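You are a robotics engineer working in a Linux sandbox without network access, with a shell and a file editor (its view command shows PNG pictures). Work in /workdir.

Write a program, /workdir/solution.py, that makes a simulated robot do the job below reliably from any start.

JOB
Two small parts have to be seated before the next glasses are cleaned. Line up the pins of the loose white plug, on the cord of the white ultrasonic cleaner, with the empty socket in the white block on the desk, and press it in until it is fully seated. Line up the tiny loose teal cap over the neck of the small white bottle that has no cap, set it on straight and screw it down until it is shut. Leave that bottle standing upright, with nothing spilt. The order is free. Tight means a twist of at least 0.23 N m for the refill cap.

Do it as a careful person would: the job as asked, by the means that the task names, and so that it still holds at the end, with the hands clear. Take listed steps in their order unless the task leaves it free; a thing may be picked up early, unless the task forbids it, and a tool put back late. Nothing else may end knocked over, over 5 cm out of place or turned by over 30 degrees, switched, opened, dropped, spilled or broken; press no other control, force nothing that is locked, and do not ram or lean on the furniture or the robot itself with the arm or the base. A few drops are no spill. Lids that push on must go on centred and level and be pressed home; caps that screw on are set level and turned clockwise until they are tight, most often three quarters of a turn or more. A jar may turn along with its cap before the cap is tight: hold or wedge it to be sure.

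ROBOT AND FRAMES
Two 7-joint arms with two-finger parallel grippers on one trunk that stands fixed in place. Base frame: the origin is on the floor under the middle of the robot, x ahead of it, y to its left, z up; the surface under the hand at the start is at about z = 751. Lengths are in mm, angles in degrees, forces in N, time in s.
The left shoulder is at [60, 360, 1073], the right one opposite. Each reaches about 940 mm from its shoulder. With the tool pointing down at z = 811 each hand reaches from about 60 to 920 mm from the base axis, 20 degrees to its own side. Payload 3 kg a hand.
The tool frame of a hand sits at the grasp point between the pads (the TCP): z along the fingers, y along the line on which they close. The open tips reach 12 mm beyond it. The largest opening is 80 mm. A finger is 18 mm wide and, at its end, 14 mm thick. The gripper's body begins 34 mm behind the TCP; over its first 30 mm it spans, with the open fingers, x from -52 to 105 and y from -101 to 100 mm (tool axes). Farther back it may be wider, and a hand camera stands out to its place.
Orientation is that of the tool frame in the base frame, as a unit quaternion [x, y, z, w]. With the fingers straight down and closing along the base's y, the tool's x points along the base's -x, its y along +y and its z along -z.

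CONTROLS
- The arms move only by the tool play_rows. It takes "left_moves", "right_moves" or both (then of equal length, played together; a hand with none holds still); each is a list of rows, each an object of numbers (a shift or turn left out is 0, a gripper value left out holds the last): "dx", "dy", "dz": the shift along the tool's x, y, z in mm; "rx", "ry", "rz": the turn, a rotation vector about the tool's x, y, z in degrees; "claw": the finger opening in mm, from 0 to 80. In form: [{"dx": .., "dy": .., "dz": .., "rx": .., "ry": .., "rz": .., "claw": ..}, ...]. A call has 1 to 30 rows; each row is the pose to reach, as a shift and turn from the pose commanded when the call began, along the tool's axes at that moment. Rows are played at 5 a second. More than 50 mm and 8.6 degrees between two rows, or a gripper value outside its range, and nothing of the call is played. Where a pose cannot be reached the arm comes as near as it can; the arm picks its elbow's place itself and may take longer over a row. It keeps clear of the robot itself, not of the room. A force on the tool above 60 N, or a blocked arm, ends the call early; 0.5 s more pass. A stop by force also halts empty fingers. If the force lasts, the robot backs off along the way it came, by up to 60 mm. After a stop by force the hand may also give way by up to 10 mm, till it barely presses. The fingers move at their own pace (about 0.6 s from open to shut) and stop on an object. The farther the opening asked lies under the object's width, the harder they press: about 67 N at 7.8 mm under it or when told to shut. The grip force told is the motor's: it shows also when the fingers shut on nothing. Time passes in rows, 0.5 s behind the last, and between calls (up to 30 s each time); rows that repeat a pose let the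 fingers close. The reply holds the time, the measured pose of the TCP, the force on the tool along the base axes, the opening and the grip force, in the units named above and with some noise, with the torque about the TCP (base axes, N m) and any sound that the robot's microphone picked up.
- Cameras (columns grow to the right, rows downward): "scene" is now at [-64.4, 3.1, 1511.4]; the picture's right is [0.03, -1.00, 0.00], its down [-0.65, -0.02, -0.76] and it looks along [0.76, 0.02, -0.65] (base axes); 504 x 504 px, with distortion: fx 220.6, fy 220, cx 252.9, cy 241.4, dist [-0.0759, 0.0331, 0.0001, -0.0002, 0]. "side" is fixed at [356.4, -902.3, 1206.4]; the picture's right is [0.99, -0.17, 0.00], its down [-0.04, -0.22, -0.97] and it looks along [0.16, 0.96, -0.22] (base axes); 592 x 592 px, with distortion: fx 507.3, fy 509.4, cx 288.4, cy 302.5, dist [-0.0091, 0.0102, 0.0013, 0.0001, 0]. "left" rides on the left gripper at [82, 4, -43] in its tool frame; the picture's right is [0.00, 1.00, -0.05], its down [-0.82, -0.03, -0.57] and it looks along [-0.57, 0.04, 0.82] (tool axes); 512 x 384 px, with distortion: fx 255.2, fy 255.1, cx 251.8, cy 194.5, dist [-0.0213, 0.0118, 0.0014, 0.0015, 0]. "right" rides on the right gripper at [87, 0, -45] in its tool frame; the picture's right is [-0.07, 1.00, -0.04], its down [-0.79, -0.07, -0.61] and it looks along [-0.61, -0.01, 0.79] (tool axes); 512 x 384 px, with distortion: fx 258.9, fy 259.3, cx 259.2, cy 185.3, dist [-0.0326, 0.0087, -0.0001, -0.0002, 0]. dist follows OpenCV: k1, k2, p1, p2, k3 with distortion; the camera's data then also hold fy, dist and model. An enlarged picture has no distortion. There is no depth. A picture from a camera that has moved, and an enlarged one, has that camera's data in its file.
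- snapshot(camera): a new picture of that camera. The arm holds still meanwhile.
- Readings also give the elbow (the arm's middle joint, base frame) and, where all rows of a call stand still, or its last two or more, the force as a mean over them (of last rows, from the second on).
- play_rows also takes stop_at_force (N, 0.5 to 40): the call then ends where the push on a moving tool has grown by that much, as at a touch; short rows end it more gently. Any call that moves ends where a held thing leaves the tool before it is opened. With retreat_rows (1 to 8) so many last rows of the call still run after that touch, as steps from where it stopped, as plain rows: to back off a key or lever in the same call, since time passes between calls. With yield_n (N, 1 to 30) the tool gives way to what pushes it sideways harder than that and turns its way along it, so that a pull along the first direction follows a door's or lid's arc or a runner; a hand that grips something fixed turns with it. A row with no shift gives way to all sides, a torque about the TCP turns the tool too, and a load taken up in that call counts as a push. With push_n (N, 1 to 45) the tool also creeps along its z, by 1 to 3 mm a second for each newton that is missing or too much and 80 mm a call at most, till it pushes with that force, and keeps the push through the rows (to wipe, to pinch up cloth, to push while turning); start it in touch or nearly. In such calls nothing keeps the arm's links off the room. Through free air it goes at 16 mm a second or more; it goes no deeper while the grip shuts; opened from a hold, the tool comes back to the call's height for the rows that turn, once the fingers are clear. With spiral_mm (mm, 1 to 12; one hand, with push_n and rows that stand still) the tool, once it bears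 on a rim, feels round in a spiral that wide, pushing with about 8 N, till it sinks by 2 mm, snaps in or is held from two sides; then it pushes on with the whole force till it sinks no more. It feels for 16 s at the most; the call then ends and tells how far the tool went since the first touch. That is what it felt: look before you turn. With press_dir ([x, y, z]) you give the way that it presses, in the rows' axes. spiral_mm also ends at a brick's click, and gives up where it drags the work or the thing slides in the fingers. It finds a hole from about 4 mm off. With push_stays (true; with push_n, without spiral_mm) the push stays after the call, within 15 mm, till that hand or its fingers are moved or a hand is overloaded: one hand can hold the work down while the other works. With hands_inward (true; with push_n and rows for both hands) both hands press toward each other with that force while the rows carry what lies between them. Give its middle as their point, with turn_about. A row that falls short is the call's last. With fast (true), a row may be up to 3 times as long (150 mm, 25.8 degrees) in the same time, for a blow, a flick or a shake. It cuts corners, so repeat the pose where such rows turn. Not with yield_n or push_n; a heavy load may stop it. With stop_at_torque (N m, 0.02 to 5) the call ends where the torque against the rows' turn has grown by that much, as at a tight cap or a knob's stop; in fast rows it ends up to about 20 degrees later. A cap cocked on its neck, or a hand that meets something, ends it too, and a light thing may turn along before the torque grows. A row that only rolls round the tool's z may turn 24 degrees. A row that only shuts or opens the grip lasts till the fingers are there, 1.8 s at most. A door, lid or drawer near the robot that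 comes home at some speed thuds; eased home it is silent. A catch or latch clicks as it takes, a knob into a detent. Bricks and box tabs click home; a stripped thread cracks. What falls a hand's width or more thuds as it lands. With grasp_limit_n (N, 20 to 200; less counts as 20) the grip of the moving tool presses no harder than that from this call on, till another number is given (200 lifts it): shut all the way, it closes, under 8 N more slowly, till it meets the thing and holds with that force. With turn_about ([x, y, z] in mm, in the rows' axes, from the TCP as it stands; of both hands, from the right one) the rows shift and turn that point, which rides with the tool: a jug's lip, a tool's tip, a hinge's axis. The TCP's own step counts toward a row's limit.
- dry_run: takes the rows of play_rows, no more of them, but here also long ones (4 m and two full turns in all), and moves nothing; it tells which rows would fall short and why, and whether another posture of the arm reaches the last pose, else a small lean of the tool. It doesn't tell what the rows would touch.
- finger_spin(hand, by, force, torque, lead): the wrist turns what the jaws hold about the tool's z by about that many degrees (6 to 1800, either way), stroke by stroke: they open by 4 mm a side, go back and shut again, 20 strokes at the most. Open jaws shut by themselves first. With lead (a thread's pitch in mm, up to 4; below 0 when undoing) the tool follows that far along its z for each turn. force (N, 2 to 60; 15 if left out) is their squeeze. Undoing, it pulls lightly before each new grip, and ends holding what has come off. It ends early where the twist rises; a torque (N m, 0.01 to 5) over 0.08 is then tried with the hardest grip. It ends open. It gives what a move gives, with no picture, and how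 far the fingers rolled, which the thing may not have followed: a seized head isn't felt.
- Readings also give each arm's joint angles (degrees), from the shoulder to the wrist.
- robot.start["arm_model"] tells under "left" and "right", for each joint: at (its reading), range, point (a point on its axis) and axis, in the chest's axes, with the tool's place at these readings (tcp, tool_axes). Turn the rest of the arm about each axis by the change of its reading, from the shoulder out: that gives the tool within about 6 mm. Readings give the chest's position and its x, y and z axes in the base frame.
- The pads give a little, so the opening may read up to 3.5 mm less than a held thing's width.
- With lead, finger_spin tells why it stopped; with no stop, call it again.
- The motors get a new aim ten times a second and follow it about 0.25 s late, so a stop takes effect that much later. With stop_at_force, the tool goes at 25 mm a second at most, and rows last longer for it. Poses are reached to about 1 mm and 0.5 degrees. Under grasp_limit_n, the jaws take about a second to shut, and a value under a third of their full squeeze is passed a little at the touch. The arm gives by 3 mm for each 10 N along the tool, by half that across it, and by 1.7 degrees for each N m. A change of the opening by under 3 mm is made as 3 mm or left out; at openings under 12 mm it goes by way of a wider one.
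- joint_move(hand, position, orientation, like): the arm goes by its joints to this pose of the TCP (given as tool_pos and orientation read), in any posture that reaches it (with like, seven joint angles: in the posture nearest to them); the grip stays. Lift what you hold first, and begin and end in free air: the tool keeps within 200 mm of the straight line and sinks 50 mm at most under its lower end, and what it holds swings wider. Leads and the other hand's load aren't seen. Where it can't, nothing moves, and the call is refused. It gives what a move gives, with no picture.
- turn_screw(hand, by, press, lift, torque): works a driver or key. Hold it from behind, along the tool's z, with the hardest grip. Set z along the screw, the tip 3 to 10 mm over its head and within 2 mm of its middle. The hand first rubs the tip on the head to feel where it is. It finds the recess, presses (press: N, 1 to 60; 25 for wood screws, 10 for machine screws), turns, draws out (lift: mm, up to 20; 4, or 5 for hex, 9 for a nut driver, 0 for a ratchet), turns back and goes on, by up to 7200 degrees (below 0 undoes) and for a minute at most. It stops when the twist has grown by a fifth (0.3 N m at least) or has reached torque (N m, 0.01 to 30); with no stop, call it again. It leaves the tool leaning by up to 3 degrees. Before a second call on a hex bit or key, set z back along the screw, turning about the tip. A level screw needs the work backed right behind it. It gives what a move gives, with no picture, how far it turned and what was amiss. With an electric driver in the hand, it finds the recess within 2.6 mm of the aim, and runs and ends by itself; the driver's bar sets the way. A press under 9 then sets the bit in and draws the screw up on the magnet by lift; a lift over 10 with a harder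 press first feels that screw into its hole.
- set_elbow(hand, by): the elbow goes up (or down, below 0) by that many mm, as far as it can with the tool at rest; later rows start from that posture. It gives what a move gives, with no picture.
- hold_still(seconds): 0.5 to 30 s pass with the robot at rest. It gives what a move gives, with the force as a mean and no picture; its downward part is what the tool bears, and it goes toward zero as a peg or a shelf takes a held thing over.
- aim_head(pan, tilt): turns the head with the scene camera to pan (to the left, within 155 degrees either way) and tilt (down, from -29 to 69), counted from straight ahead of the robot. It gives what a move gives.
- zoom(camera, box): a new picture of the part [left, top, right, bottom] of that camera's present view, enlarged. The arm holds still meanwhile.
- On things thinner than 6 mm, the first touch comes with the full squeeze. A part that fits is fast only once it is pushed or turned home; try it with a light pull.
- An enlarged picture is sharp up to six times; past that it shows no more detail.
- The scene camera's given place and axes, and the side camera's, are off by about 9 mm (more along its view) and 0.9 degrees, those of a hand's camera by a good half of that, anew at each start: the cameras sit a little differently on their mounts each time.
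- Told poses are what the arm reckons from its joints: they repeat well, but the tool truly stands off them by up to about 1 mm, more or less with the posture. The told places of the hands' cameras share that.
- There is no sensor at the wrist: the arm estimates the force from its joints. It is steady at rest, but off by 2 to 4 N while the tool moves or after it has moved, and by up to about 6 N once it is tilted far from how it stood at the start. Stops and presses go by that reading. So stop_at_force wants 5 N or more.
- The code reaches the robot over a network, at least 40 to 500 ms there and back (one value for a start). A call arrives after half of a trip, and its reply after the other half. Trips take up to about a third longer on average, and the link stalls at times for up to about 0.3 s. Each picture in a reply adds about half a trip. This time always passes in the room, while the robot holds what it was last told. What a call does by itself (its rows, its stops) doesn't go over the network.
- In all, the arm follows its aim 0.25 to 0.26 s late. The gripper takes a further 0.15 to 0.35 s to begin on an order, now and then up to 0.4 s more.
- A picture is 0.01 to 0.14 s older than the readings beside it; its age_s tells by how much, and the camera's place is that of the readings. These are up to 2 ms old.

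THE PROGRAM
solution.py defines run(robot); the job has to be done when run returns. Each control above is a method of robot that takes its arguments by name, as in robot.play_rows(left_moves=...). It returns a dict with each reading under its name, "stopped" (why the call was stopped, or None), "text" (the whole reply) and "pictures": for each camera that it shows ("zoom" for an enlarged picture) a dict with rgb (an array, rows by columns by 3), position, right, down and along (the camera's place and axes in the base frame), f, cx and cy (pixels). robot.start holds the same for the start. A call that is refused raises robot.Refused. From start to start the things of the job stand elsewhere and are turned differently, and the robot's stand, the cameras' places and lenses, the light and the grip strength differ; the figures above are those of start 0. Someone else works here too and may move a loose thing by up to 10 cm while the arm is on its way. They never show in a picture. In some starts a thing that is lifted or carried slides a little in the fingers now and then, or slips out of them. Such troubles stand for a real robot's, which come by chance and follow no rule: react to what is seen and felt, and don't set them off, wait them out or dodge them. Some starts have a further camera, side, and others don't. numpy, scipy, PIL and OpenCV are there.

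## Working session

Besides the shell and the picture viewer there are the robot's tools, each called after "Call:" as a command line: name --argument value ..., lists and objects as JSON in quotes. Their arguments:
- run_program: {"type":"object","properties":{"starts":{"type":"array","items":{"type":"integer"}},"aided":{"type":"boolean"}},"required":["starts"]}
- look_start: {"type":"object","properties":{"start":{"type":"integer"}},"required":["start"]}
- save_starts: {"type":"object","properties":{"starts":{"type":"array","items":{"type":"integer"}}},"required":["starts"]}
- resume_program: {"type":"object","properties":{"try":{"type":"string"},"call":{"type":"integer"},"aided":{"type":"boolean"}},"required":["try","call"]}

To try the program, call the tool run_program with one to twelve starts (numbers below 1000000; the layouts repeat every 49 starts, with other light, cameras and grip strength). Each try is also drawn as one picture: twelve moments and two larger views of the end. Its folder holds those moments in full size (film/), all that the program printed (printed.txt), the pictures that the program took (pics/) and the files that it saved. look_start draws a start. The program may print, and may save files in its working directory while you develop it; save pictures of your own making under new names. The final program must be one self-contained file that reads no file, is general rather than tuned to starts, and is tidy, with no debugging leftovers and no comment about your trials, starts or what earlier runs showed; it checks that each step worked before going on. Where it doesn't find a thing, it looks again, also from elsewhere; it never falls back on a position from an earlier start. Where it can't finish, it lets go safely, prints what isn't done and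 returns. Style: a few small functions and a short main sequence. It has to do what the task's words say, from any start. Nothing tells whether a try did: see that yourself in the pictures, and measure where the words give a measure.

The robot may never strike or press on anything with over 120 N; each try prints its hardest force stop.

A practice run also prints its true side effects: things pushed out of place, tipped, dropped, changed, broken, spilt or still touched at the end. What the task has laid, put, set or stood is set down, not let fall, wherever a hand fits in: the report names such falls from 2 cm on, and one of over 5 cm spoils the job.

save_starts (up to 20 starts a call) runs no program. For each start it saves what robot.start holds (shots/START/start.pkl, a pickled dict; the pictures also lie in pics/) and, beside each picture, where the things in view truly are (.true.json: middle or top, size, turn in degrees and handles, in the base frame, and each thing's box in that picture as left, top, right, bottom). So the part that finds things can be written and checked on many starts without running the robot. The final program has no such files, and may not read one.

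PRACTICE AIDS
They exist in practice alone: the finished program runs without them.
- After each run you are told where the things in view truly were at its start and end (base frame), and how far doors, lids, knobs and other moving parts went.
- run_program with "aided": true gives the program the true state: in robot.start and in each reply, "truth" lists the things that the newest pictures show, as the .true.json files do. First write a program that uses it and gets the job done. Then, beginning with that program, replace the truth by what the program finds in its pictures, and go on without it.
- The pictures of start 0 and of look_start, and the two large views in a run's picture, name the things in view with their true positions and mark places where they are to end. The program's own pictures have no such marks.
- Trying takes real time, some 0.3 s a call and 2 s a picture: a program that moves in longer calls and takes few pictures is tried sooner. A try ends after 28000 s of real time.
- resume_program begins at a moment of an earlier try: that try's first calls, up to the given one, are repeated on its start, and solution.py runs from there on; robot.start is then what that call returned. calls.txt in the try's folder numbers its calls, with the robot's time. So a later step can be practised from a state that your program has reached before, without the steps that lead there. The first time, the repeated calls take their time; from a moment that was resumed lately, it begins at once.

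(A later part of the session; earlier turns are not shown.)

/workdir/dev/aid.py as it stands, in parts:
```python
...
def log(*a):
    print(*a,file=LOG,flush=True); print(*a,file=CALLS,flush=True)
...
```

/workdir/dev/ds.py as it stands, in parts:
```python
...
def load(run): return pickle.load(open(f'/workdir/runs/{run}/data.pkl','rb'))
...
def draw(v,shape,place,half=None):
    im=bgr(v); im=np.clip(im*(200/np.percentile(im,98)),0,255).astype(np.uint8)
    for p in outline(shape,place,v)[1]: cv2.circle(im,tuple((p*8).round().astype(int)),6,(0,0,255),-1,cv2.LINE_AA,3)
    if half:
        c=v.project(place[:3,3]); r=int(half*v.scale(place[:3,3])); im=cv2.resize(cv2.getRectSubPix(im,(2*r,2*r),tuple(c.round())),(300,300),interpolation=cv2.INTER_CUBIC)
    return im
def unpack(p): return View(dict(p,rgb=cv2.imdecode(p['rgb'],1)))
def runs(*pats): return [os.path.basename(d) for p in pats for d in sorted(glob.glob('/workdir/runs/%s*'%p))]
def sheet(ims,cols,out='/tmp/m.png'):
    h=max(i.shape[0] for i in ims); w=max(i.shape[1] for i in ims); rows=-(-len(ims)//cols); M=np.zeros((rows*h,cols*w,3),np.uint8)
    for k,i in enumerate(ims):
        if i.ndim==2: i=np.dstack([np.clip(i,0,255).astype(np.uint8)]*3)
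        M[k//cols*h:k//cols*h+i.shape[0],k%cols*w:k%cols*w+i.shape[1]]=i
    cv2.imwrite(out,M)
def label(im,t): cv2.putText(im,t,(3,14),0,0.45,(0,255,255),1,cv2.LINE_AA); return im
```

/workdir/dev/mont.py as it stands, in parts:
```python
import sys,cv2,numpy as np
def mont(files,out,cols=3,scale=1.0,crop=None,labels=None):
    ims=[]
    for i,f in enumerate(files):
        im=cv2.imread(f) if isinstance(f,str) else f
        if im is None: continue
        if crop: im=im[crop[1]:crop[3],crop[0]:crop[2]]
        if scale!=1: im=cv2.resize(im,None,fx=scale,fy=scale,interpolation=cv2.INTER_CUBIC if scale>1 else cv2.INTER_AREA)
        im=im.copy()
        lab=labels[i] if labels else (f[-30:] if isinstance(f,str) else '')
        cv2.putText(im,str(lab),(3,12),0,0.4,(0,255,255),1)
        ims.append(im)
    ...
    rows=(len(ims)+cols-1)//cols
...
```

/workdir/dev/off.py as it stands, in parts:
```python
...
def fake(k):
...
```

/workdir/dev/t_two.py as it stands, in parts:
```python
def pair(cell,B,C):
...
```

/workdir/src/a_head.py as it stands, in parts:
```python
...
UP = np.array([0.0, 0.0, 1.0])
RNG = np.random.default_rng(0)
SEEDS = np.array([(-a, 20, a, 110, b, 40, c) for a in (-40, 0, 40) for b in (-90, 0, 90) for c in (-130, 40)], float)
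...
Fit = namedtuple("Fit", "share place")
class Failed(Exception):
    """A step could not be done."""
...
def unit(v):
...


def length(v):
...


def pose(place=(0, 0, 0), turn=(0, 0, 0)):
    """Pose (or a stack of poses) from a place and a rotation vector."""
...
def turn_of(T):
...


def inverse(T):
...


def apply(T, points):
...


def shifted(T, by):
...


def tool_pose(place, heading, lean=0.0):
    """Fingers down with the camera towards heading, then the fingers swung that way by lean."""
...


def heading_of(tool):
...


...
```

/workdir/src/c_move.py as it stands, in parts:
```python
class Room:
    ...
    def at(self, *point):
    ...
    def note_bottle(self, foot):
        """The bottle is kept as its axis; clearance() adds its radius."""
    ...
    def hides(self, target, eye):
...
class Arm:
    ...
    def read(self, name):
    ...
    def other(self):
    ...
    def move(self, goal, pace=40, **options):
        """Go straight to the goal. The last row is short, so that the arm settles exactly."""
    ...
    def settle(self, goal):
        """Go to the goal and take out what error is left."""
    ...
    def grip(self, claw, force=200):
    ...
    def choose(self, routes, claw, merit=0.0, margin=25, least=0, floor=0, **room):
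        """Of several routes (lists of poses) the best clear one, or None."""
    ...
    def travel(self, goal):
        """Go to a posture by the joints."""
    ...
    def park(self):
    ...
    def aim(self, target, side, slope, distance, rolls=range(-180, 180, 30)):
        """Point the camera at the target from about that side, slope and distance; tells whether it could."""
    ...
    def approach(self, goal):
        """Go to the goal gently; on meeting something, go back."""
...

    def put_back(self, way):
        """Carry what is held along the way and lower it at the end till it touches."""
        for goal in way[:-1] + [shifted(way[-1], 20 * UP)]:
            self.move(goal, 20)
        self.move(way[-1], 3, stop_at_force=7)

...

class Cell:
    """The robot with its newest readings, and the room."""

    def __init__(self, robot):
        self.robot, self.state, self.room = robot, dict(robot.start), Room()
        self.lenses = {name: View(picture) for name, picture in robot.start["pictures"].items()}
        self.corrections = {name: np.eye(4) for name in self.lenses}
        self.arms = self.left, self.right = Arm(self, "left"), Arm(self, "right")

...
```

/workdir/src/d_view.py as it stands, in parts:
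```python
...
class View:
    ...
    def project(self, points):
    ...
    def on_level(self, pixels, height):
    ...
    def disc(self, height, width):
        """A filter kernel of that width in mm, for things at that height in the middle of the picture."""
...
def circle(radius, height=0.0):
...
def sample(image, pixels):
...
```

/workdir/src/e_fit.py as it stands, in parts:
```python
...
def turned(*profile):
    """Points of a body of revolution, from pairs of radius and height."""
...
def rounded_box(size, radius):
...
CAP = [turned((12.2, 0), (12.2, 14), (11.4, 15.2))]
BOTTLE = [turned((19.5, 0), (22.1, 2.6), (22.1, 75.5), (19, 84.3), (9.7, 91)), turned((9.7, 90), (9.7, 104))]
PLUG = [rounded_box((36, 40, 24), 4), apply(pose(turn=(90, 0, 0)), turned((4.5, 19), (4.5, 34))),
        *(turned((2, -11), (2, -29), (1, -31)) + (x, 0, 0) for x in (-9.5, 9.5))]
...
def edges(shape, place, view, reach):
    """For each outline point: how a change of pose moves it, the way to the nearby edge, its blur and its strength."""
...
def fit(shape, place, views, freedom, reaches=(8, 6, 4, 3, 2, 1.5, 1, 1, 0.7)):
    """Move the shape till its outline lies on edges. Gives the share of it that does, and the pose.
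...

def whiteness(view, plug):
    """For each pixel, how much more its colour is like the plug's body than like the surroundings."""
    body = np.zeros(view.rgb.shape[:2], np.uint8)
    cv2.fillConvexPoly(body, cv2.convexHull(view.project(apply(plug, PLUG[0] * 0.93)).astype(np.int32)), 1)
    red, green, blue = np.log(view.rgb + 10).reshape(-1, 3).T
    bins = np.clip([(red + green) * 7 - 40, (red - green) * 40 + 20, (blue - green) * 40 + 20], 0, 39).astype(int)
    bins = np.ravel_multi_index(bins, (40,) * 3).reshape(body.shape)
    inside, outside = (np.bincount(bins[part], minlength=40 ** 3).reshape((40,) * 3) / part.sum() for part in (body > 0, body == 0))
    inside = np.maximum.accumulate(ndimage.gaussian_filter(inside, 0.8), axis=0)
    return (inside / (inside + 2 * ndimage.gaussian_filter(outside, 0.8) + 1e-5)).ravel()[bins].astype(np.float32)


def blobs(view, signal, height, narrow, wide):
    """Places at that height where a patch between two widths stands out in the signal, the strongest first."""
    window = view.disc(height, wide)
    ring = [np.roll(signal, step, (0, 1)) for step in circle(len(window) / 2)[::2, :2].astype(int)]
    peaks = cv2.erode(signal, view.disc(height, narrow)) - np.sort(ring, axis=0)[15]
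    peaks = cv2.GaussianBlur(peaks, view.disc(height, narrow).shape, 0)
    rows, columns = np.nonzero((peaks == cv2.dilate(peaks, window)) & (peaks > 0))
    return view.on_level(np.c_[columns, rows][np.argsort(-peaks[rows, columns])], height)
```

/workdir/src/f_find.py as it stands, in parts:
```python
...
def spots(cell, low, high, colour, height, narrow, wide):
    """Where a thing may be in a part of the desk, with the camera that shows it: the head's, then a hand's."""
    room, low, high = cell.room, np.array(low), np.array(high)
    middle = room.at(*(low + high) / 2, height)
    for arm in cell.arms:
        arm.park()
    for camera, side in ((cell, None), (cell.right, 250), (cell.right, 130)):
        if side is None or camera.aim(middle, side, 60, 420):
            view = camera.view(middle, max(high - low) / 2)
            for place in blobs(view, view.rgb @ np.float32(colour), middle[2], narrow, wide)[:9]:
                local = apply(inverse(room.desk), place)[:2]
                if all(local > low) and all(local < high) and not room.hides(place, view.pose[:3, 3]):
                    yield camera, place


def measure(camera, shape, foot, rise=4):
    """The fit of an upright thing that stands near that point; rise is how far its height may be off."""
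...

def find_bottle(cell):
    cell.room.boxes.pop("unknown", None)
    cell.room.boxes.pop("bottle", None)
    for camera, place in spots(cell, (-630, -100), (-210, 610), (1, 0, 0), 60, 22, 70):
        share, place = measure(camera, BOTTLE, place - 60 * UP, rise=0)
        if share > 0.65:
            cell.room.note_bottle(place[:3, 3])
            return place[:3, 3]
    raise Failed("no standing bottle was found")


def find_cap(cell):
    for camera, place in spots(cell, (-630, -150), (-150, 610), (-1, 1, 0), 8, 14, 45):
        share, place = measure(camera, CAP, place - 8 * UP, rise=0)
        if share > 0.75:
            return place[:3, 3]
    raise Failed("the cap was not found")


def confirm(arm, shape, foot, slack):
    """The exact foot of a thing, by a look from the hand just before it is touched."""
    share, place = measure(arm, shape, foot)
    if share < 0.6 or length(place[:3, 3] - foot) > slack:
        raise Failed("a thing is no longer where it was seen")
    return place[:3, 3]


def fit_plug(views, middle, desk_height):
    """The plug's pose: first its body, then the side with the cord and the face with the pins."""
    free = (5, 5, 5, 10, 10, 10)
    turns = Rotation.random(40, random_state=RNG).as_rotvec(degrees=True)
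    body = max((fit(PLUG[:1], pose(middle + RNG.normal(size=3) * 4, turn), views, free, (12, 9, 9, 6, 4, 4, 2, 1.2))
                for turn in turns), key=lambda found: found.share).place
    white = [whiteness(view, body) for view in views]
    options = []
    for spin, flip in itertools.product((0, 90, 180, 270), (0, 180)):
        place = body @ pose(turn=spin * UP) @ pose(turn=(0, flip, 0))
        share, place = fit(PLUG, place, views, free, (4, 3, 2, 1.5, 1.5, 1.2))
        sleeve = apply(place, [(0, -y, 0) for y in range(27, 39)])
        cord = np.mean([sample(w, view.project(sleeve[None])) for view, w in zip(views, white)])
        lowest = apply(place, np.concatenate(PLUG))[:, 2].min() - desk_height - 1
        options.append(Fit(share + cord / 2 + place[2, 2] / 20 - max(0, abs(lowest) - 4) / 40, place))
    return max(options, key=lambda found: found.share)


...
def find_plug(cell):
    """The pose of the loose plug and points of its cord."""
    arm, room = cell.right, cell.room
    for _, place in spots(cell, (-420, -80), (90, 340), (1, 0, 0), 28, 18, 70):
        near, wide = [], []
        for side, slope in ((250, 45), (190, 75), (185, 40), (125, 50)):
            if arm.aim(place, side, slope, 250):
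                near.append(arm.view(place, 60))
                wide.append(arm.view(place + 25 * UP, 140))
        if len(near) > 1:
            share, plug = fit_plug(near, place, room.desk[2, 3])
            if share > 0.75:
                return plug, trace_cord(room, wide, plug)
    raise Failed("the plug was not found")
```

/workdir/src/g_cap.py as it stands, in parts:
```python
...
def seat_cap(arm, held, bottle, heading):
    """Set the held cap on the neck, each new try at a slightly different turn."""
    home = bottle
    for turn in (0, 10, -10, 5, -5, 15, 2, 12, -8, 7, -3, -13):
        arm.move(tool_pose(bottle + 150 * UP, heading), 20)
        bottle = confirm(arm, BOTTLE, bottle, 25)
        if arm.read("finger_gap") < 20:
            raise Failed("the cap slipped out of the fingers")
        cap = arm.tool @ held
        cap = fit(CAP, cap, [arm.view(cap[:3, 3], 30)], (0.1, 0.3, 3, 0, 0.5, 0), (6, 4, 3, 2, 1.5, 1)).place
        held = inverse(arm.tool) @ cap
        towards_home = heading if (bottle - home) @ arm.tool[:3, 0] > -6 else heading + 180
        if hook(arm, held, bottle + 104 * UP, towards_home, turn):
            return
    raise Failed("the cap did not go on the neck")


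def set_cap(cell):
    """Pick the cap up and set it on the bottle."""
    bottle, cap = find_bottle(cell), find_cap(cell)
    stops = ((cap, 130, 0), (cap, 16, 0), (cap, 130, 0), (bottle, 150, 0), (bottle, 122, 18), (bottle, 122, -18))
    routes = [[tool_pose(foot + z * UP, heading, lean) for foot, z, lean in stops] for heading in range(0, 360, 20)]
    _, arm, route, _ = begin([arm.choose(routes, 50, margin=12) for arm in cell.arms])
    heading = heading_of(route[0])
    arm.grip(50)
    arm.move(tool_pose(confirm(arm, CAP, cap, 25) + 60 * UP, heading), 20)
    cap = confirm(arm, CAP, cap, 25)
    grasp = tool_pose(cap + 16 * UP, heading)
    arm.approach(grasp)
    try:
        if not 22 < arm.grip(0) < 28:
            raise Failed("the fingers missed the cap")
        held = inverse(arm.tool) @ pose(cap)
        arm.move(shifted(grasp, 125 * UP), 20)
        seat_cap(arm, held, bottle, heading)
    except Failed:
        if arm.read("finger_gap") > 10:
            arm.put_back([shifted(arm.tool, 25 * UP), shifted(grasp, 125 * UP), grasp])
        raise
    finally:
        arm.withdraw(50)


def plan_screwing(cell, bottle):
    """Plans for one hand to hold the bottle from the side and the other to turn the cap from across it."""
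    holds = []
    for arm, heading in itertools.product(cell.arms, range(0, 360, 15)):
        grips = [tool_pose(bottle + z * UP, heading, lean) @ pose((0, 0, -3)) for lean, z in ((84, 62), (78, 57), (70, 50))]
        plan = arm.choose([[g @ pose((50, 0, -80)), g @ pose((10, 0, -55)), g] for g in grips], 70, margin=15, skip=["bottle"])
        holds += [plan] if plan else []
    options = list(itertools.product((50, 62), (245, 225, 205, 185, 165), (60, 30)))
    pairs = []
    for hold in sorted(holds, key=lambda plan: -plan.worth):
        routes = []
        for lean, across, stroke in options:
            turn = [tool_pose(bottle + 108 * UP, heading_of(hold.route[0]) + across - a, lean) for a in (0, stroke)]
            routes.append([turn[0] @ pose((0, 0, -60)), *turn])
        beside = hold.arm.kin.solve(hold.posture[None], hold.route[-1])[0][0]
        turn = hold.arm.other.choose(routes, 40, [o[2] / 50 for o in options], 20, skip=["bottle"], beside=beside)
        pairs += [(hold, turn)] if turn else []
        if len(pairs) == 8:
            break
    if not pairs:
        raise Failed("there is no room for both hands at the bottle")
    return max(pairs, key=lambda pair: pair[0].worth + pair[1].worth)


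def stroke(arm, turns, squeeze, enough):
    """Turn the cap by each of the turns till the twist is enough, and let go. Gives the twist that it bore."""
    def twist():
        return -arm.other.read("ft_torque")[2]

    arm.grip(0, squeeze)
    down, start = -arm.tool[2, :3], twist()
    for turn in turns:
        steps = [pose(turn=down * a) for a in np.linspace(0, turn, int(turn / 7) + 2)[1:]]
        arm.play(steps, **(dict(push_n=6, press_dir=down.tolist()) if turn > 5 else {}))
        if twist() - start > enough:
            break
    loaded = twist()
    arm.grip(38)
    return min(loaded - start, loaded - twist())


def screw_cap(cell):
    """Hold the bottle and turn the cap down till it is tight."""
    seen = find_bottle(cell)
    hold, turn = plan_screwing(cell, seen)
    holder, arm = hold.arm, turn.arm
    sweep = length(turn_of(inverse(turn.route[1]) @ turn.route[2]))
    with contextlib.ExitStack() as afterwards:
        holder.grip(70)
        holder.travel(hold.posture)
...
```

```bash
cd /workdir && python - <<'E'
s=open('src/e_fit.py').read()
a=s.index('def blobs(')
s=s[:a]+'''def blobs(view, colour, height, narrow, wide):
    """Places at that height where a patch between two widths stands out by that colour, the strongest first."""
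    signal = cv2.morphologyEx(np.log(view.rgb + 25) @ np.float32(colour), cv2.MORPH_OPEN, view.disc(height, narrow))
    ring = [np.roll(signal, step, (0, 1)) for step in circle(len(view.disc(height, wide)) / 2)[::2, :2].astype(int)]
    peaks = cv2.GaussianBlur(signal - np.sort(ring, axis=0)[18], view.disc(height, 2 * narrow).shape, 0)
    rows, columns = np.nonzero((peaks == cv2.dilate(peaks, view.disc(height, 3 * narrow))) & (peaks > 0.03))
    return view.on_level(np.c_[columns, rows][np.argsort(-peaks[rows, columns])], height)


'''
open('src/e_fit.py','w').write(s)

s=open('src/a_head.py').read()
s=s.replace("RNG = np","TEAL, WHITE = (-1, 1, 0), (1, 1, -1)\nRNG = np")
open('src/a_head.py','w').write(s)

s=open('src/f_find.py').read()
s=s.replace("blobs(view, view.rgb @ np.float32(colour), middle[2], narrow, wide)[:9]","blobs(view, colour, middle[2], narrow, wide)")
s=s.replace('''            for place in blobs(view, colour, middle[2], narrow, wide):
                local = apply(inverse(room.desk), place)[:2]
                if all(local > low) and all(local < high) and not room.hides(place, view.pose[:3, 3]):
                    yield camera, place
''','''            places = blobs(view, colour, middle[2], narrow, wide)
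            local = apply(inverse(room.desk), places)[:, :2]
            places = places[((local > low) & (local < high)).all(1)]
            yield from [(camera, place) for place in places if not room.hides(place, view.pose[:3, 3])][:3]
''')
a=s.index('def find_bottle('); b=s.index('def confirm(')
s=s[:a]+'''def find_bottle(cell):
    """The foot of the bottle that stands in front of the cleaner, and whether the cap is on it."""
    for name in ("unknown", "bottle"):
        cell.room.boxes.pop(name, None)
    for camera, place in spots(cell, (-630, -100), (-210, 610), WHITE, 78, 20, 70):
        share, place = measure(camera, BOTTLE, place - 78 * UP, rise=0)
        if share > 0.65:
            foot = place[:3, 3]
            cell.room.note_bottle(foot)
            view = camera.view(foot + 90 * UP, 60)
            top, body = np.log(sample(view.rgb, view.project(foot + np.outer((104, 50), UP))[None])[0] + 25) @ TEAL
            return foot, top - body > 0.15
    raise Failed("no standing bottle was found")


def fit_cap(views, middle):
    """The pose of the loose cap, whichever way up it lies. Its open end shows a rim around a hollow."""
    guesses = [pose(middle, spin * UP) @ pose(turn=(tip, 0, 0)) for spin, tip in ((0, 0), (0, 90), (60, 90), (120, 90))]
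    share, cap = best_fit(fit(CAP, guess @ pose(-7.6 * UP), views, (5, 5, 5, 10, 10, 0), (14, 10, 7, 5, 4, 3, 2, 1.5, 1.5, 1.5))
                          for guess in guesses)
    ends = (cap, cap @ pose(15.2 * UP, (180, 0, 0)))
    view, k = min(itertools.product(views, (0, 1)), key=lambda pair: unit(pair[0].pose[:3, 3] - middle) @ ends[pair[1]][:3, 2])
    rim, inside = sample(view.rgb[..., 1], view.project(apply(ends[k], np.array([circle(10.8), circle(8)]))))
    fit_cap.hollow = abs(rim - inside).mean() / rim.mean()
    return Fit(share, ends[k] if abs(rim - inside).mean() > 0.12 * rim.mean() else ends[1 - k])


def find_cap(cell):
    arm = cell.right
    for _, place in spots(cell, (-630, -200), (-100, 610), TEAL, 10, 12, 45):
        views = [arm.view(place, 40) for side in (235, 180, 125) if arm.aim(place, side, 45, 260)]
        if len(views) > 1:
            share, cap = fit_cap(views, place)
            if share > 0.7:
                return cap
    raise Failed("the cap was not found")


'''+s[b:]
s=s.replace('''    body = max((fit(PLUG[:1], pose(middle + RNG.normal(size=3) * 4, turn), views, free, (12, 9, 9, 6, 4, 4, 2, 1.2))
                for turn in turns), key=lambda found: found.share).place''','''    body = best_fit(fit(PLUG[:1], pose(middle + RNG.normal(size=3) * 4, turn), views, free, (12, 9, 9, 6, 4, 4, 2, 1.2))
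                    for turn in turns).place''').replace("return max(options, key=lambda found: found.share)","return best_fit(options)")
s=s.replace("(1, 0, 0), 28, 18, 70)","WHITE, 28, 16, 70)").replace("if share > 0.75:\n                return plug","if share > 0.85:\n                return plug")
open('src/f_find.py','w').write(s)

s=open('src/e_fit.py').read()
s=s.replace('''def whiteness(''','''def best_fit(fits):
    return max(fits, key=lambda found: found.share)


def whiteness(''')
open('src/e_fit.py','w').write(s)

s=open('src/g_cap.py').read()
a=s.index('def set_cap('); b=s.index('def plan_screwing(')
s=s[:a]+'''def set_cap(plan, cap, bottle):
    """Pick the upright cap up and set it on the bottle."""
    _, arm, route, _ = begin([plan])
    heading = heading_of(route[0])
    arm.grip(50)
    arm.approach(tool_pose(confirm(arm, CAP, cap, 25) + 60 * UP, heading))
    try:
        grasp = tool_pose(confirm(arm, CAP, cap, 25) + 16 * UP, heading)
        arm.approach(grasp)
        arm.take(24.4)
        arm.carry([shifted(grasp, 125 * UP)])
        seat_cap(arm, pose(16 * UP, (180, 0, 0)), bottle, heading)
    except Failed:
        if 20 < arm.read("finger_gap") < 30:
            arm.put_down([shifted(arm.tool, 25 * UP), shifted(grasp, 125 * UP), grasp])
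        raise
    finally:
        arm.withdraw(50, 110)


def rearrange_cap(cell, cap, bottle):
    """Move the cap to an open spot and, unless it is upright, tip it about a quarter turn towards that."""
    middle, (x, y, z) = apply(cap, 7.6 * UP), cap[:3, 2]
    middle[2] = max(apply(cap, CAP[0])[:, 2].min(), cell.room.desk[2, 3]) + 17.5
    headings = range(0, 360, 20) if abs(z) > 0.7 else [np.degrees(np.arctan2(y, x))]
    moves = [(h + a, lean, lean) for h in headings for a in (0, 180) for lean in (0, 30, 45)]
    if z < 0.7:
        moves += [move for h in headings for low in (-28, -23, -18) for move in ((h, low, 48), (h + 180, 48, low))]
    places = [cell.room.at(-400, y, 17.5) for y in range(-80, 300, 40)]
    place = min((p for p in places if length(p - bottle) > 190), key=lambda p: length(p - middle))
    routes, merits = [], []
    for (heading, first, last), swing in itertools.product(moves, (0, 70, -70, 140, -140)):
        pick, put = tool_pose(middle, heading, first), tool_pose(place, heading + swing, last)
        routes.append([shifted(T, z * UP) for T, z in ((pick, 110), (pick, 0), (pick, 20), (put, 20), (put, 0))])
        merits.append(abs(last - first) / 10 - abs(swing) / 200)
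    _, arm, route, _ = begin([arm.choose(routes, 50, merits, margin=12) for arm in cell.arms])
    arm.grip(50)
    try:
        arm.approach(route[1])
        arm.take(24.4)
        arm.put_down(route[2:])
    finally:
        arm.grip(50)
        arm.move(shifted(arm.tool, 110 * UP), 20)


def put_cap_on(cell, bottle):
    """Bring the cap to where it can be taken from above, if need be, and set it on the bottle."""
    for _ in range(6):
        cap = find_cap(cell)
        foot = cap[:3, 3]
        stops = ((foot, 130, 0), (foot, 16, 0), (foot, 130, 0), (bottle, 150, 0), (bottle, 122, 18), (bottle, 122, -18))
        routes = [[tool_pose(p + z * UP, heading, lean) for p, z, lean in stops] for heading in range(0, 360, 20)]
        plan = cap[2, 2] > 0.9 and best_plan(arm.choose(routes, 50, margin=20, least=6) for arm in cell.arms)
        if plan:
            return set_cap(plan, foot, bottle)
        rearrange_cap(cell, cap, bottle)
    raise Failed("the cap could not be turned upright")


'''+s[b:]
a=s.index('def screw_cap(')
s=s[:a]+'''def screw_cap(cell, seen):
    """Hold the bottle and turn the cap down till it has borne the twist twice."""
    hold, turn = plan_screwing(cell, seen)
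    holder, arm = hold.arm, turn.arm
    sweep = length(turn_of(inverse(turn.route[1]) @ turn.route[2]))
    with contextlib.ExitStack() as afterwards:
        holder.grip(70)
        holder.travel(hold.posture)
        holder.move(shifted(hold.route[1], confirm(holder, BOTTLE, seen, 25) - seen), 15)
        afterwards.callback(holder.move, hold.route[0], 15)
        bottle = confirm(holder, BOTTLE, seen, 25)
        holder.approach(shifted(hold.route[2], bottle - seen))
        afterwards.callback(holder.withdraw, 70, 50)
        holder.take(43, 45)
        arm.grip(40)
        arm.travel(turn.posture)
        afterwards.callback(arm.park)
        grasp = shifted(turn.route[1], confirm(arm, CAP, bottle + 96 * UP, 9) - seen - 95 * UP)
        arm.approach(grasp)
        afterwards.callback(arm.withdraw, 40, 60)
        for _ in range(int(900 / sweep)):
            if stroke(arm, [sweep], 22, 1) > 0.1:
                arm.settle(grasp)
                if all(stroke(arm, [1] * 10, 45, 0.45) > 0.3 for _ in range(2)):
                    return
            grasp = shifted(grasp, -sweep / 180 * UP)
            arm.settle(grasp)
    raise Failed("the cap did not become tight")


def shut_bottle(cell):
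    bottle, capped = find_bottle(cell)
    if not capped:
        put_cap_on(cell, bottle)
        bottle, capped = find_bottle(cell)
    if not capped:
        raise Failed("the cap is not on the bottle")
    screw_cap(cell, bottle)


'''
s=s.replace("arm.grip(38)","arm.grip(40)")
s=s.replace('''        arm.move(tool_pose(bottle + 150 * UP, heading), 20)
        bottle = confirm(arm, BOTTLE, bottle, 25)
        if arm.read("finger_gap") < 20:
            raise Failed("the cap slipped out of the fingers")
''','''        arm.carry([tool_pose(bottle + 150 * UP, heading)])
        bottle = confirm(arm, BOTTLE, bottle, 25)
''')
open('src/g_cap.py','w').write(s)

s=open('src/c_move.py').read()
a=s.index('    def put_back('); b=s.index('class Cell')
s=s[:a]+'''    def take(self, width, force=200):
        if abs(self.grip(0, force) - width) > 3.5:
            raise Failed("the fingers missed what they should take")

    def carry(self, way):
        for goal in way:
            if self.move(goal, 15) or self.read("finger_gap") < 15:
                raise Failed("what the hand carried slipped out or got caught")

    def put_down(self, way):
        """Carry what is held along the way, the last leg of it only till it touches."""
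        self.carry(way[:-1])
        self.move(way[-1], 5, stop_at_force=7)

    def withdraw(self, claw, way):
        """Let go and draw back along the fingers."""
        self.grip(claw)
        self.move(self.tool @ pose((0, 0, -way)), 15)


def best_plan(plans):
    return max(filter(None, plans), key=lambda plan: plan.worth, default=None)


def begin(plans):
    """Bring an arm to the start of the best of the plans."""
    plan = best_plan(plans)
    if plan is None:
        raise Failed("no arm can get there")
    plan.arm.other.park()
    plan.arm.travel(plan.posture)
    return plan


'''+s[b:]
open('src/c_move.py','w').write(s)
E
cat > /tmp/a.py <<'E'
exec(open('/workdir/dev/off.py').read())
for k in (35,46,23,42,33,8):
    cell,T=fake(k); b=np.array(T['refill bottle']['centre'])-52*UP; cell.room.note_bottle(b); t=time.time()
    try:
        h,u=plan_screwing(cell,b); print(k,b,apply(inverse(cell.room.desk),b).round(),h.arm.side,round(h.worth,2),heading_of(h.route[0]).round(),round(u.worth,2),heading_of(u.route[1]).round(),heading_of(u.route[2]).round(),'%.0fs'%(time.time()-t))
    except Failed as e:
        print(k,b,e)
        for arm, heading in itertools.product(cell.arms, range(0, 360, 15)):
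            grips = [tool_pose(b + z * UP, heading, lean) @ pose((0, 0, -3)) for lean, z in ((84, 62), (78, 57), (70, 50))]
            plan = arm.choose([[g @ pose((50, 0, -80)), g @ pose((10, 0, -55)), g] for g in grips], 70, margin=15, skip=["bottle"])
            p2=arm.choose([[tool_pose(b+108*UP,heading,l)] for l in (50,62)],40,skip=['bottle'])
            if plan or p2: print('  ',arm.side,heading,plan and round(plan.worth,2),p2 and round(p2.worth,2),end=';')
E
python /tmp/a.py
```

```text
35 [435. 224. 743.] [-385.  487.    0.] right 2.37 30.0 2.15 -125.0 175.0 2s
46 [561. 285. 749.] [-319.  387.    0.] right 2.35 30.0 2.21 -85.0 -115.0 2s
23 [497. 328. 739.] [-409.  415.    0.] right 2.43 15.0 3.38 -140.0 160.0 3s
42 [540. 263. 755.] [-377.  442.   -1.] right 2.45 -15.0 3.31 -170.0 130.0 2s
33 [387. 273. 740.] [-432.  418.    0.] right 2.43 15.0 3.63 -160.0 140.0 2s
8 [575.  62. 752.] [-320.  155.    0.] right 2.53 90.0 3.66 -65.0 -125.0 2s
```

```bash
cd /workdir && cat > /tmp/a.py <<'E'
exec(open('/workdir/dev/ds.py').read())
ims=[]
for r in runs('029'):
    D=load(r); c=D['cord'][0]; V=[unpack(p) for p in c['views']]; v=V[0]
    im=draw(v,PLUG,c['plug']); h=c['r'][:,2]-D['desk'][2,3]
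    for p,z in zip(v.project(c['r']),h): cv2.circle(im,tuple(p.astype(int)),1,(255-int(min(z*3,255)),255,0),-1)
    ims.append(label(cv2.resize(im,(320,240),interpolation=cv2.INTER_AREA),'%s n%d v%d'%(r[9:],len(h),len(V))))
sheet(ims,4)
ims=[]
for r in runs('029_start106','029_start132','029_start140','029_start99'):
    D=load(r); f=D['fit_plug'][0]
    ims+=[cv2.resize(draw(unpack(p),PLUG,f['r'][1],45),(260,260)) for p in (f['views']*2)[:4]]
sheet(ims,4,'/tmp/n.png')
E
python /tmp/a.py
```

```text
(no output)
```

View /tmp/m.png

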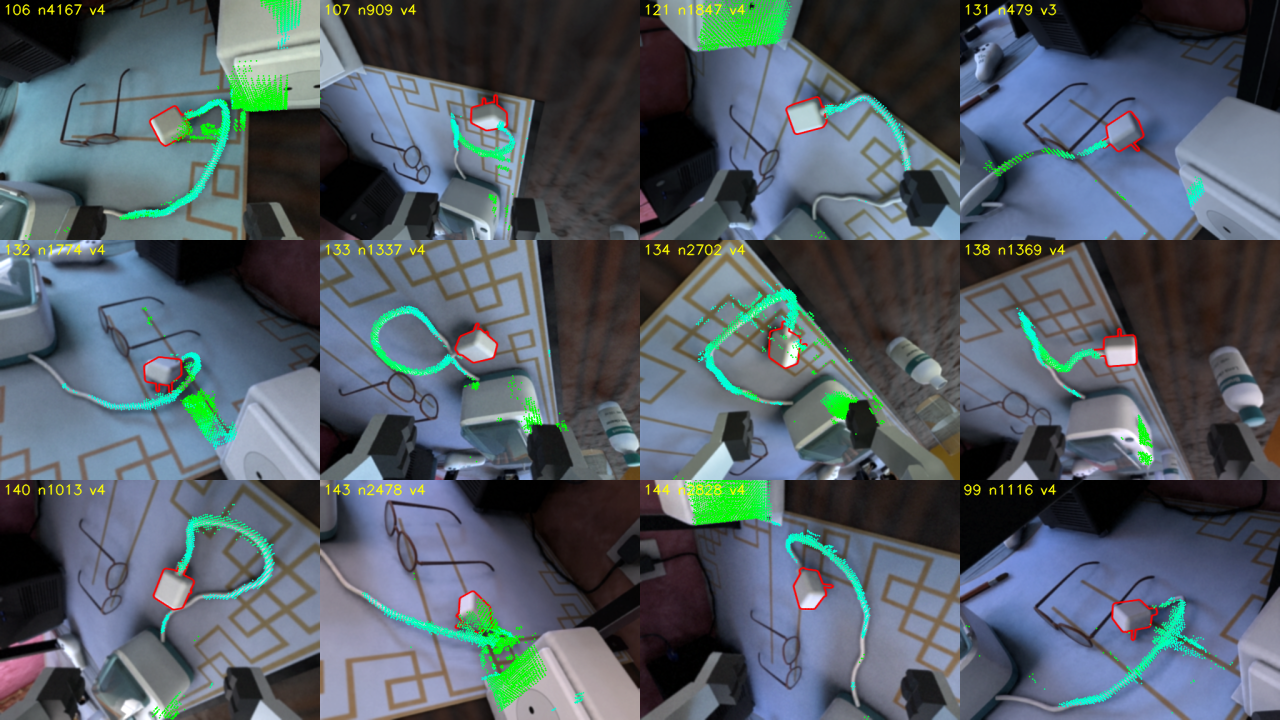

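View /tmp/n.png

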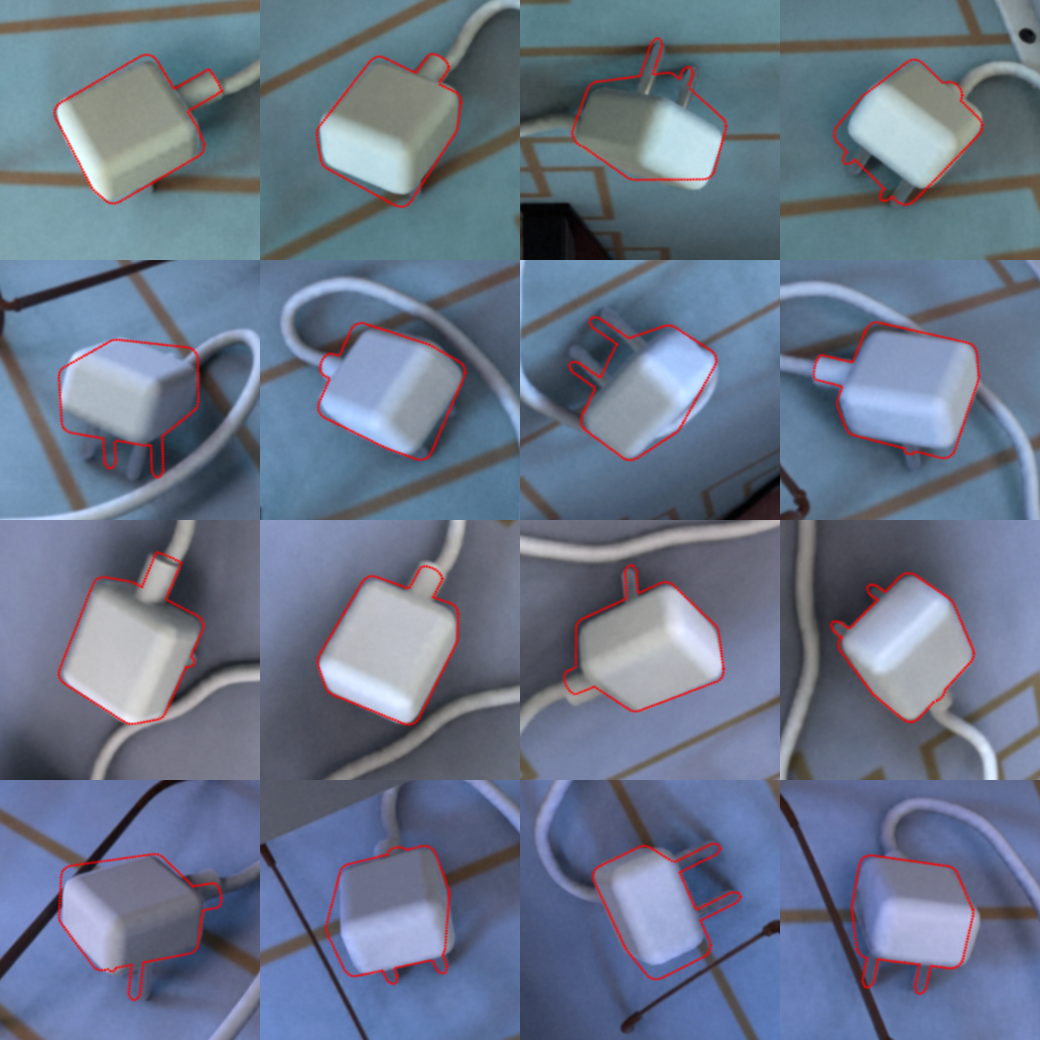

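```bash
cd /workdir && cat > /tmp/a.py <<'E'
exec(open('/workdir/dev/ds.py').read())
def err(P,t): return '%s t%2d/%2d y%4d'%((apply(P,(0,0,-9.5))-t['centre']).round(1),np.degrees(np.arccos(P[2,2])).round(),t['tilt'],(np.degrees(np.arctan2(P[1,0],P[0,0]))-t['yaw']+180)%360-180)
ims=[]
for r in runs('029'):
    D=load(r); f=D['fit_plug'][0]; V=[unpack(p) for p in f['views']]; t=D['truth']['ultrasonic cleaner plug'][-1]; free=(5,5,5,10,10,10)
    a=fit(PLUG,f['r'][1],V,free,(1.2,)); b=a
    for k in range(3):
        b=best_fit([b]+[fit(PLUG,b.place@pose(RNG.normal(size=3)*1.5,RNG.normal(size=3)*8),V,free,(5,4,3,3,2,2,1.5,1.5,1.2,1.2)) for _ in range(10)])
    sh=[]
    for v in V:
        c=fit(PLUG,b.place,[v],(3,3,3,0,0,0),(3,2,2,1.5,1.2,1.2)); sh.append(((c.place-b.place)[:3,3]@v.pose[:3,:3])[:2].round(1))
    print(r[9:],'%.2f'%a.share,err(a.place,t),'| %.2f'%b.share,err(b.place,t),*sh)
    if r[9:] in('106','132','140','99'): ims+=[cv2.resize(draw(v,PLUG,b.place,45),(260,260)) for v in V]
sheet(ims,4,'/tmp/n.png')
E
python /tmp/a.py
```

```text
106 0.61 [ 1.9  0.7 -3.3] t17/27 y  -3 | 0.74 [-0.4 -0.2  0.7] t30/27 y   2 [-0.4  1.2] [-0.3  0.7] [0.4 0.3] [ 0.3 -0.1]
107 0.73 [ 0.5 -0.4 -0.2] t33/33 y  -2 | 0.75 [ 0.3 -0.6  0. ] t34/33 y  -3 [-0.2  0.2] [-0.1  0.3] [-0.3 -0.2] [-0.3  0.1]
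121 0.68 [ 1.   0.  -0.2] t26/25 y   1 | 0.72 [ 1.1  0.1 -0.4] t25/25 y   0 [-0.5  0.4] [-0.4  0.1] [-0. -0.] [-0.2  0.6]
131 0.70 [-1.1 -2.4 -0.3] t13/12 y  -1 | 0.72 [-1.4 -2.4 -0.4] t13/12 y  -1 [-0.2 -0.3] [-0.1 -0.8] [ 0.  -0.5]
132 0.62 [ 2.6 -1.3 -1.1] t25/29 y   5 | 0.77 [ 0.7 -0.2 -0.7] t31/29 y  -2 [-0.1 -0.1] [0.  0.3] [0.1 0. ] [0.5 0. ]
133 0.69 [ 0.8 -0.2 -0.6] t20/17 y   0 | 0.71 [ 0.  -0.3  0.2] t23/17 y   0 [-0.4 -0.2] [ 0.2 -0.4] [-0.   0.3] [-0.3 -0.1]
134 0.68 [-0.7 -0.1 -0.8] t70/70 y  27 | 0.78 [-0.5  0.1 -0.7] t71/70 y   2 [0.2 0.2] [-0.4 -0.1] [-0.1  0. ] [-0.1  0.7]
138 0.72 [ 0.1 -0.3 -0.9] t 4/ 0 y   0 | 0.74 [ 0.5 -0.3 -0.8] t 6/ 0 y   0 [0.3 0.6] [ 0.1 -0.2] [0.1 0.2] [0.2 0.3]
140 0.66 [-0.6 -0.1 -0.6] t21/16 y   1 | 0.68 [-0.7  0.2 -0.4] t22/16 y   1 [-0.1  0.1] [-0.1  0.1] [-0.2  0.2] [0.  0.2]
143 0.72 [ 0.3  1.  -1.2] t32/29 y   1 | 0.75 [ 0.2  0.9 -1.3] t33/29 y   0 [ 0.4 -0.9] [0.1 0.2] [-0.1  0.4] [ 0.3 -0.3]
144 0.78 [ 0.  -0.3 -1. ] t31/28 y   0 | 0.79 [ 0.  -0.3 -1.1] t31/28 y   0 [-0.6  0.4] [-0.2  0.4] [-0.4  0.3] [-0.   0.2]
99 0.57 [0.7 2.  0.5] t32/28 y  -4 | 0.72 [ 1.   0.5 -0.4] t32/28 y   1 [-0.6  0.4] [-0.   0.4] [-0.9  0.1] [0.  0.1]
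```

View /tmp/n.png

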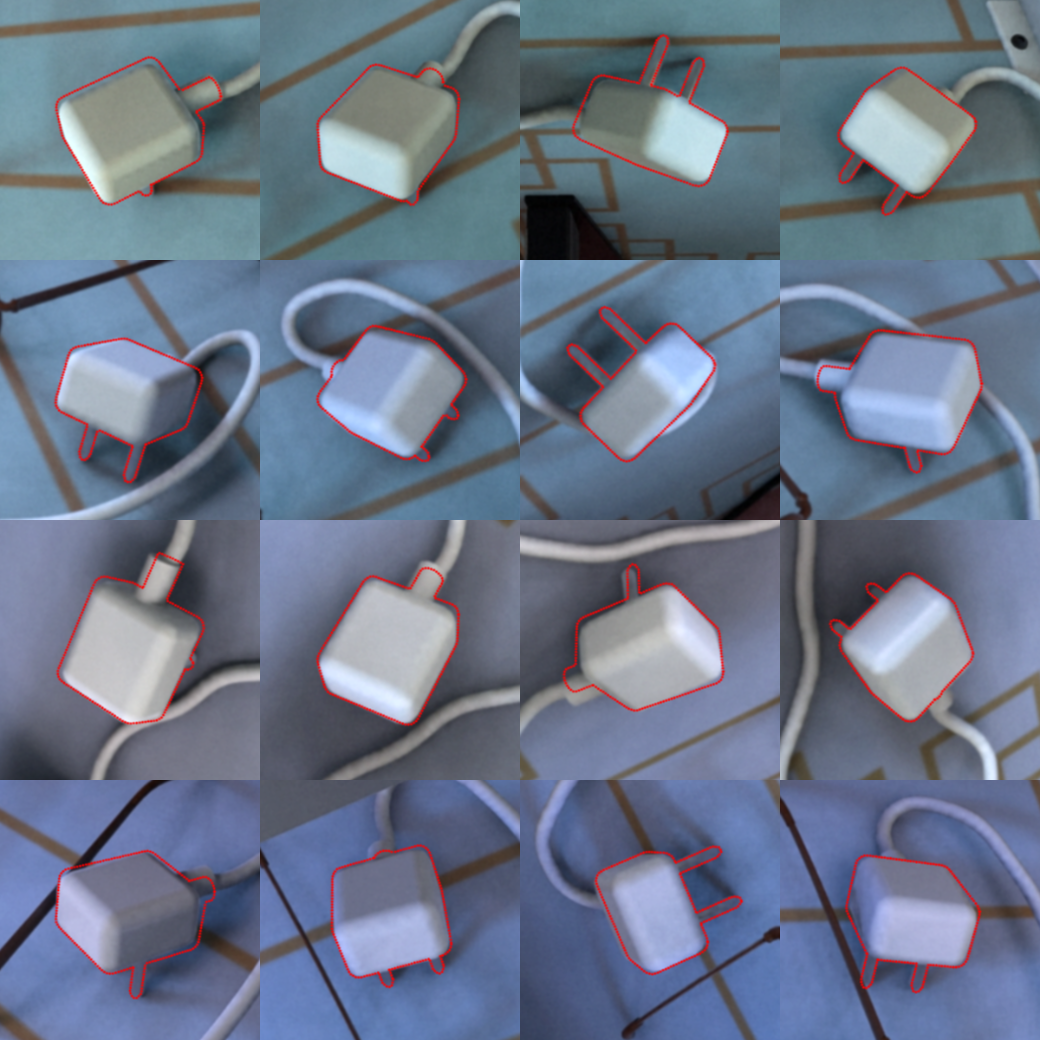

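```bash
cd /workdir && cat > /tmp/a.py <<'E'
exec(open('/workdir/dev/ds.py').read())
free=(5,5,5,10,10,10); S=[]
for r in runs('029'):
    D=load(r); f=D['fit_plug'][0]; V=[unpack(p) for p in f['views']]; t=D['truth']['ultrasonic cleaner plug'][-1]
    b=fit(PLUG,f['r'][1],V,free,(1.2,))
    for k in range(3):
        b=best_fit([b]+[fit(PLUG,b.place@pose(RNG.normal(size=3)*1.5,RNG.normal(size=3)*8),V,free,(5,4,3,3,2,2,1.5,1.5,1.2,1.2)) for _ in range(8)])
    S.append([V,b.place,t])
def shape(w,l,h,r,sz,sl,sr,py,pl,pr): return [rounded_box((w,l,h),r),apply(pose((0,0,sz),(90,0,0)),turned((sr,l/2-1),(sr,sl))),*(turned((pr,-11),(pr,2-pl),(pr/2,-pl))+(x,py,0) for x in(-9.5,9.5))]
def score(p,keep=False):
    sh=shape(*p); o=[]
    for s in S:
        P=fit(sh,s[1],s[0],free,(2,1.5,1.5,1.2,1.2,1.2)).place
        e=np.concatenate([edges(sh,P,v,1.2) for v in s[0]]); o.append((e[:,8]*np.exp(-(e[:,6]/0.45)**2)).mean())
        if keep: s[1]=P
    return np.mean(o)
p=np.array([36,40,24,4,0,34,4.5,0,31,2.]); best=score(p,True); print(best)
for step in (1,1,0.5):
    for i in range(10):
        for d in (1,-1):
            q=p.copy(); q[i]+=d*step*(0.3 if i in(6,9) else 1); c=score(q)
            if c>best+0.002: p=q; best=score(p,True); break
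    print(p,best,[int(round(np.degrees(np.arccos(s[1][2,2]))-s[2]['tilt'])) for s in S],flush=True)
E
timeout 550 python /tmp/a.py
```

```text
0.5287394936207689
[35.  39.  23.   4.   1.  34.   4.8  0.  31.   2.3] 0.7207972564419509 [1, -1, 0, -1, 0, 0, 0, 2, 0, 0, 0, 0]
[35.  39.  23.   4.   2.  34.   5.1  0.  31.   2.3] 0.7531622165733572 [1, -1, 0, 0, 0, 0, 0, 1, 0, 0, 0, 1]
[35.   39.   22.5   4.    2.   34.    5.25  0.   31.    2.3 ] 0.763921118611146 [1, -1, 0, 0, 0, 0, 0, 1, 0, 0, -1, 0]
```

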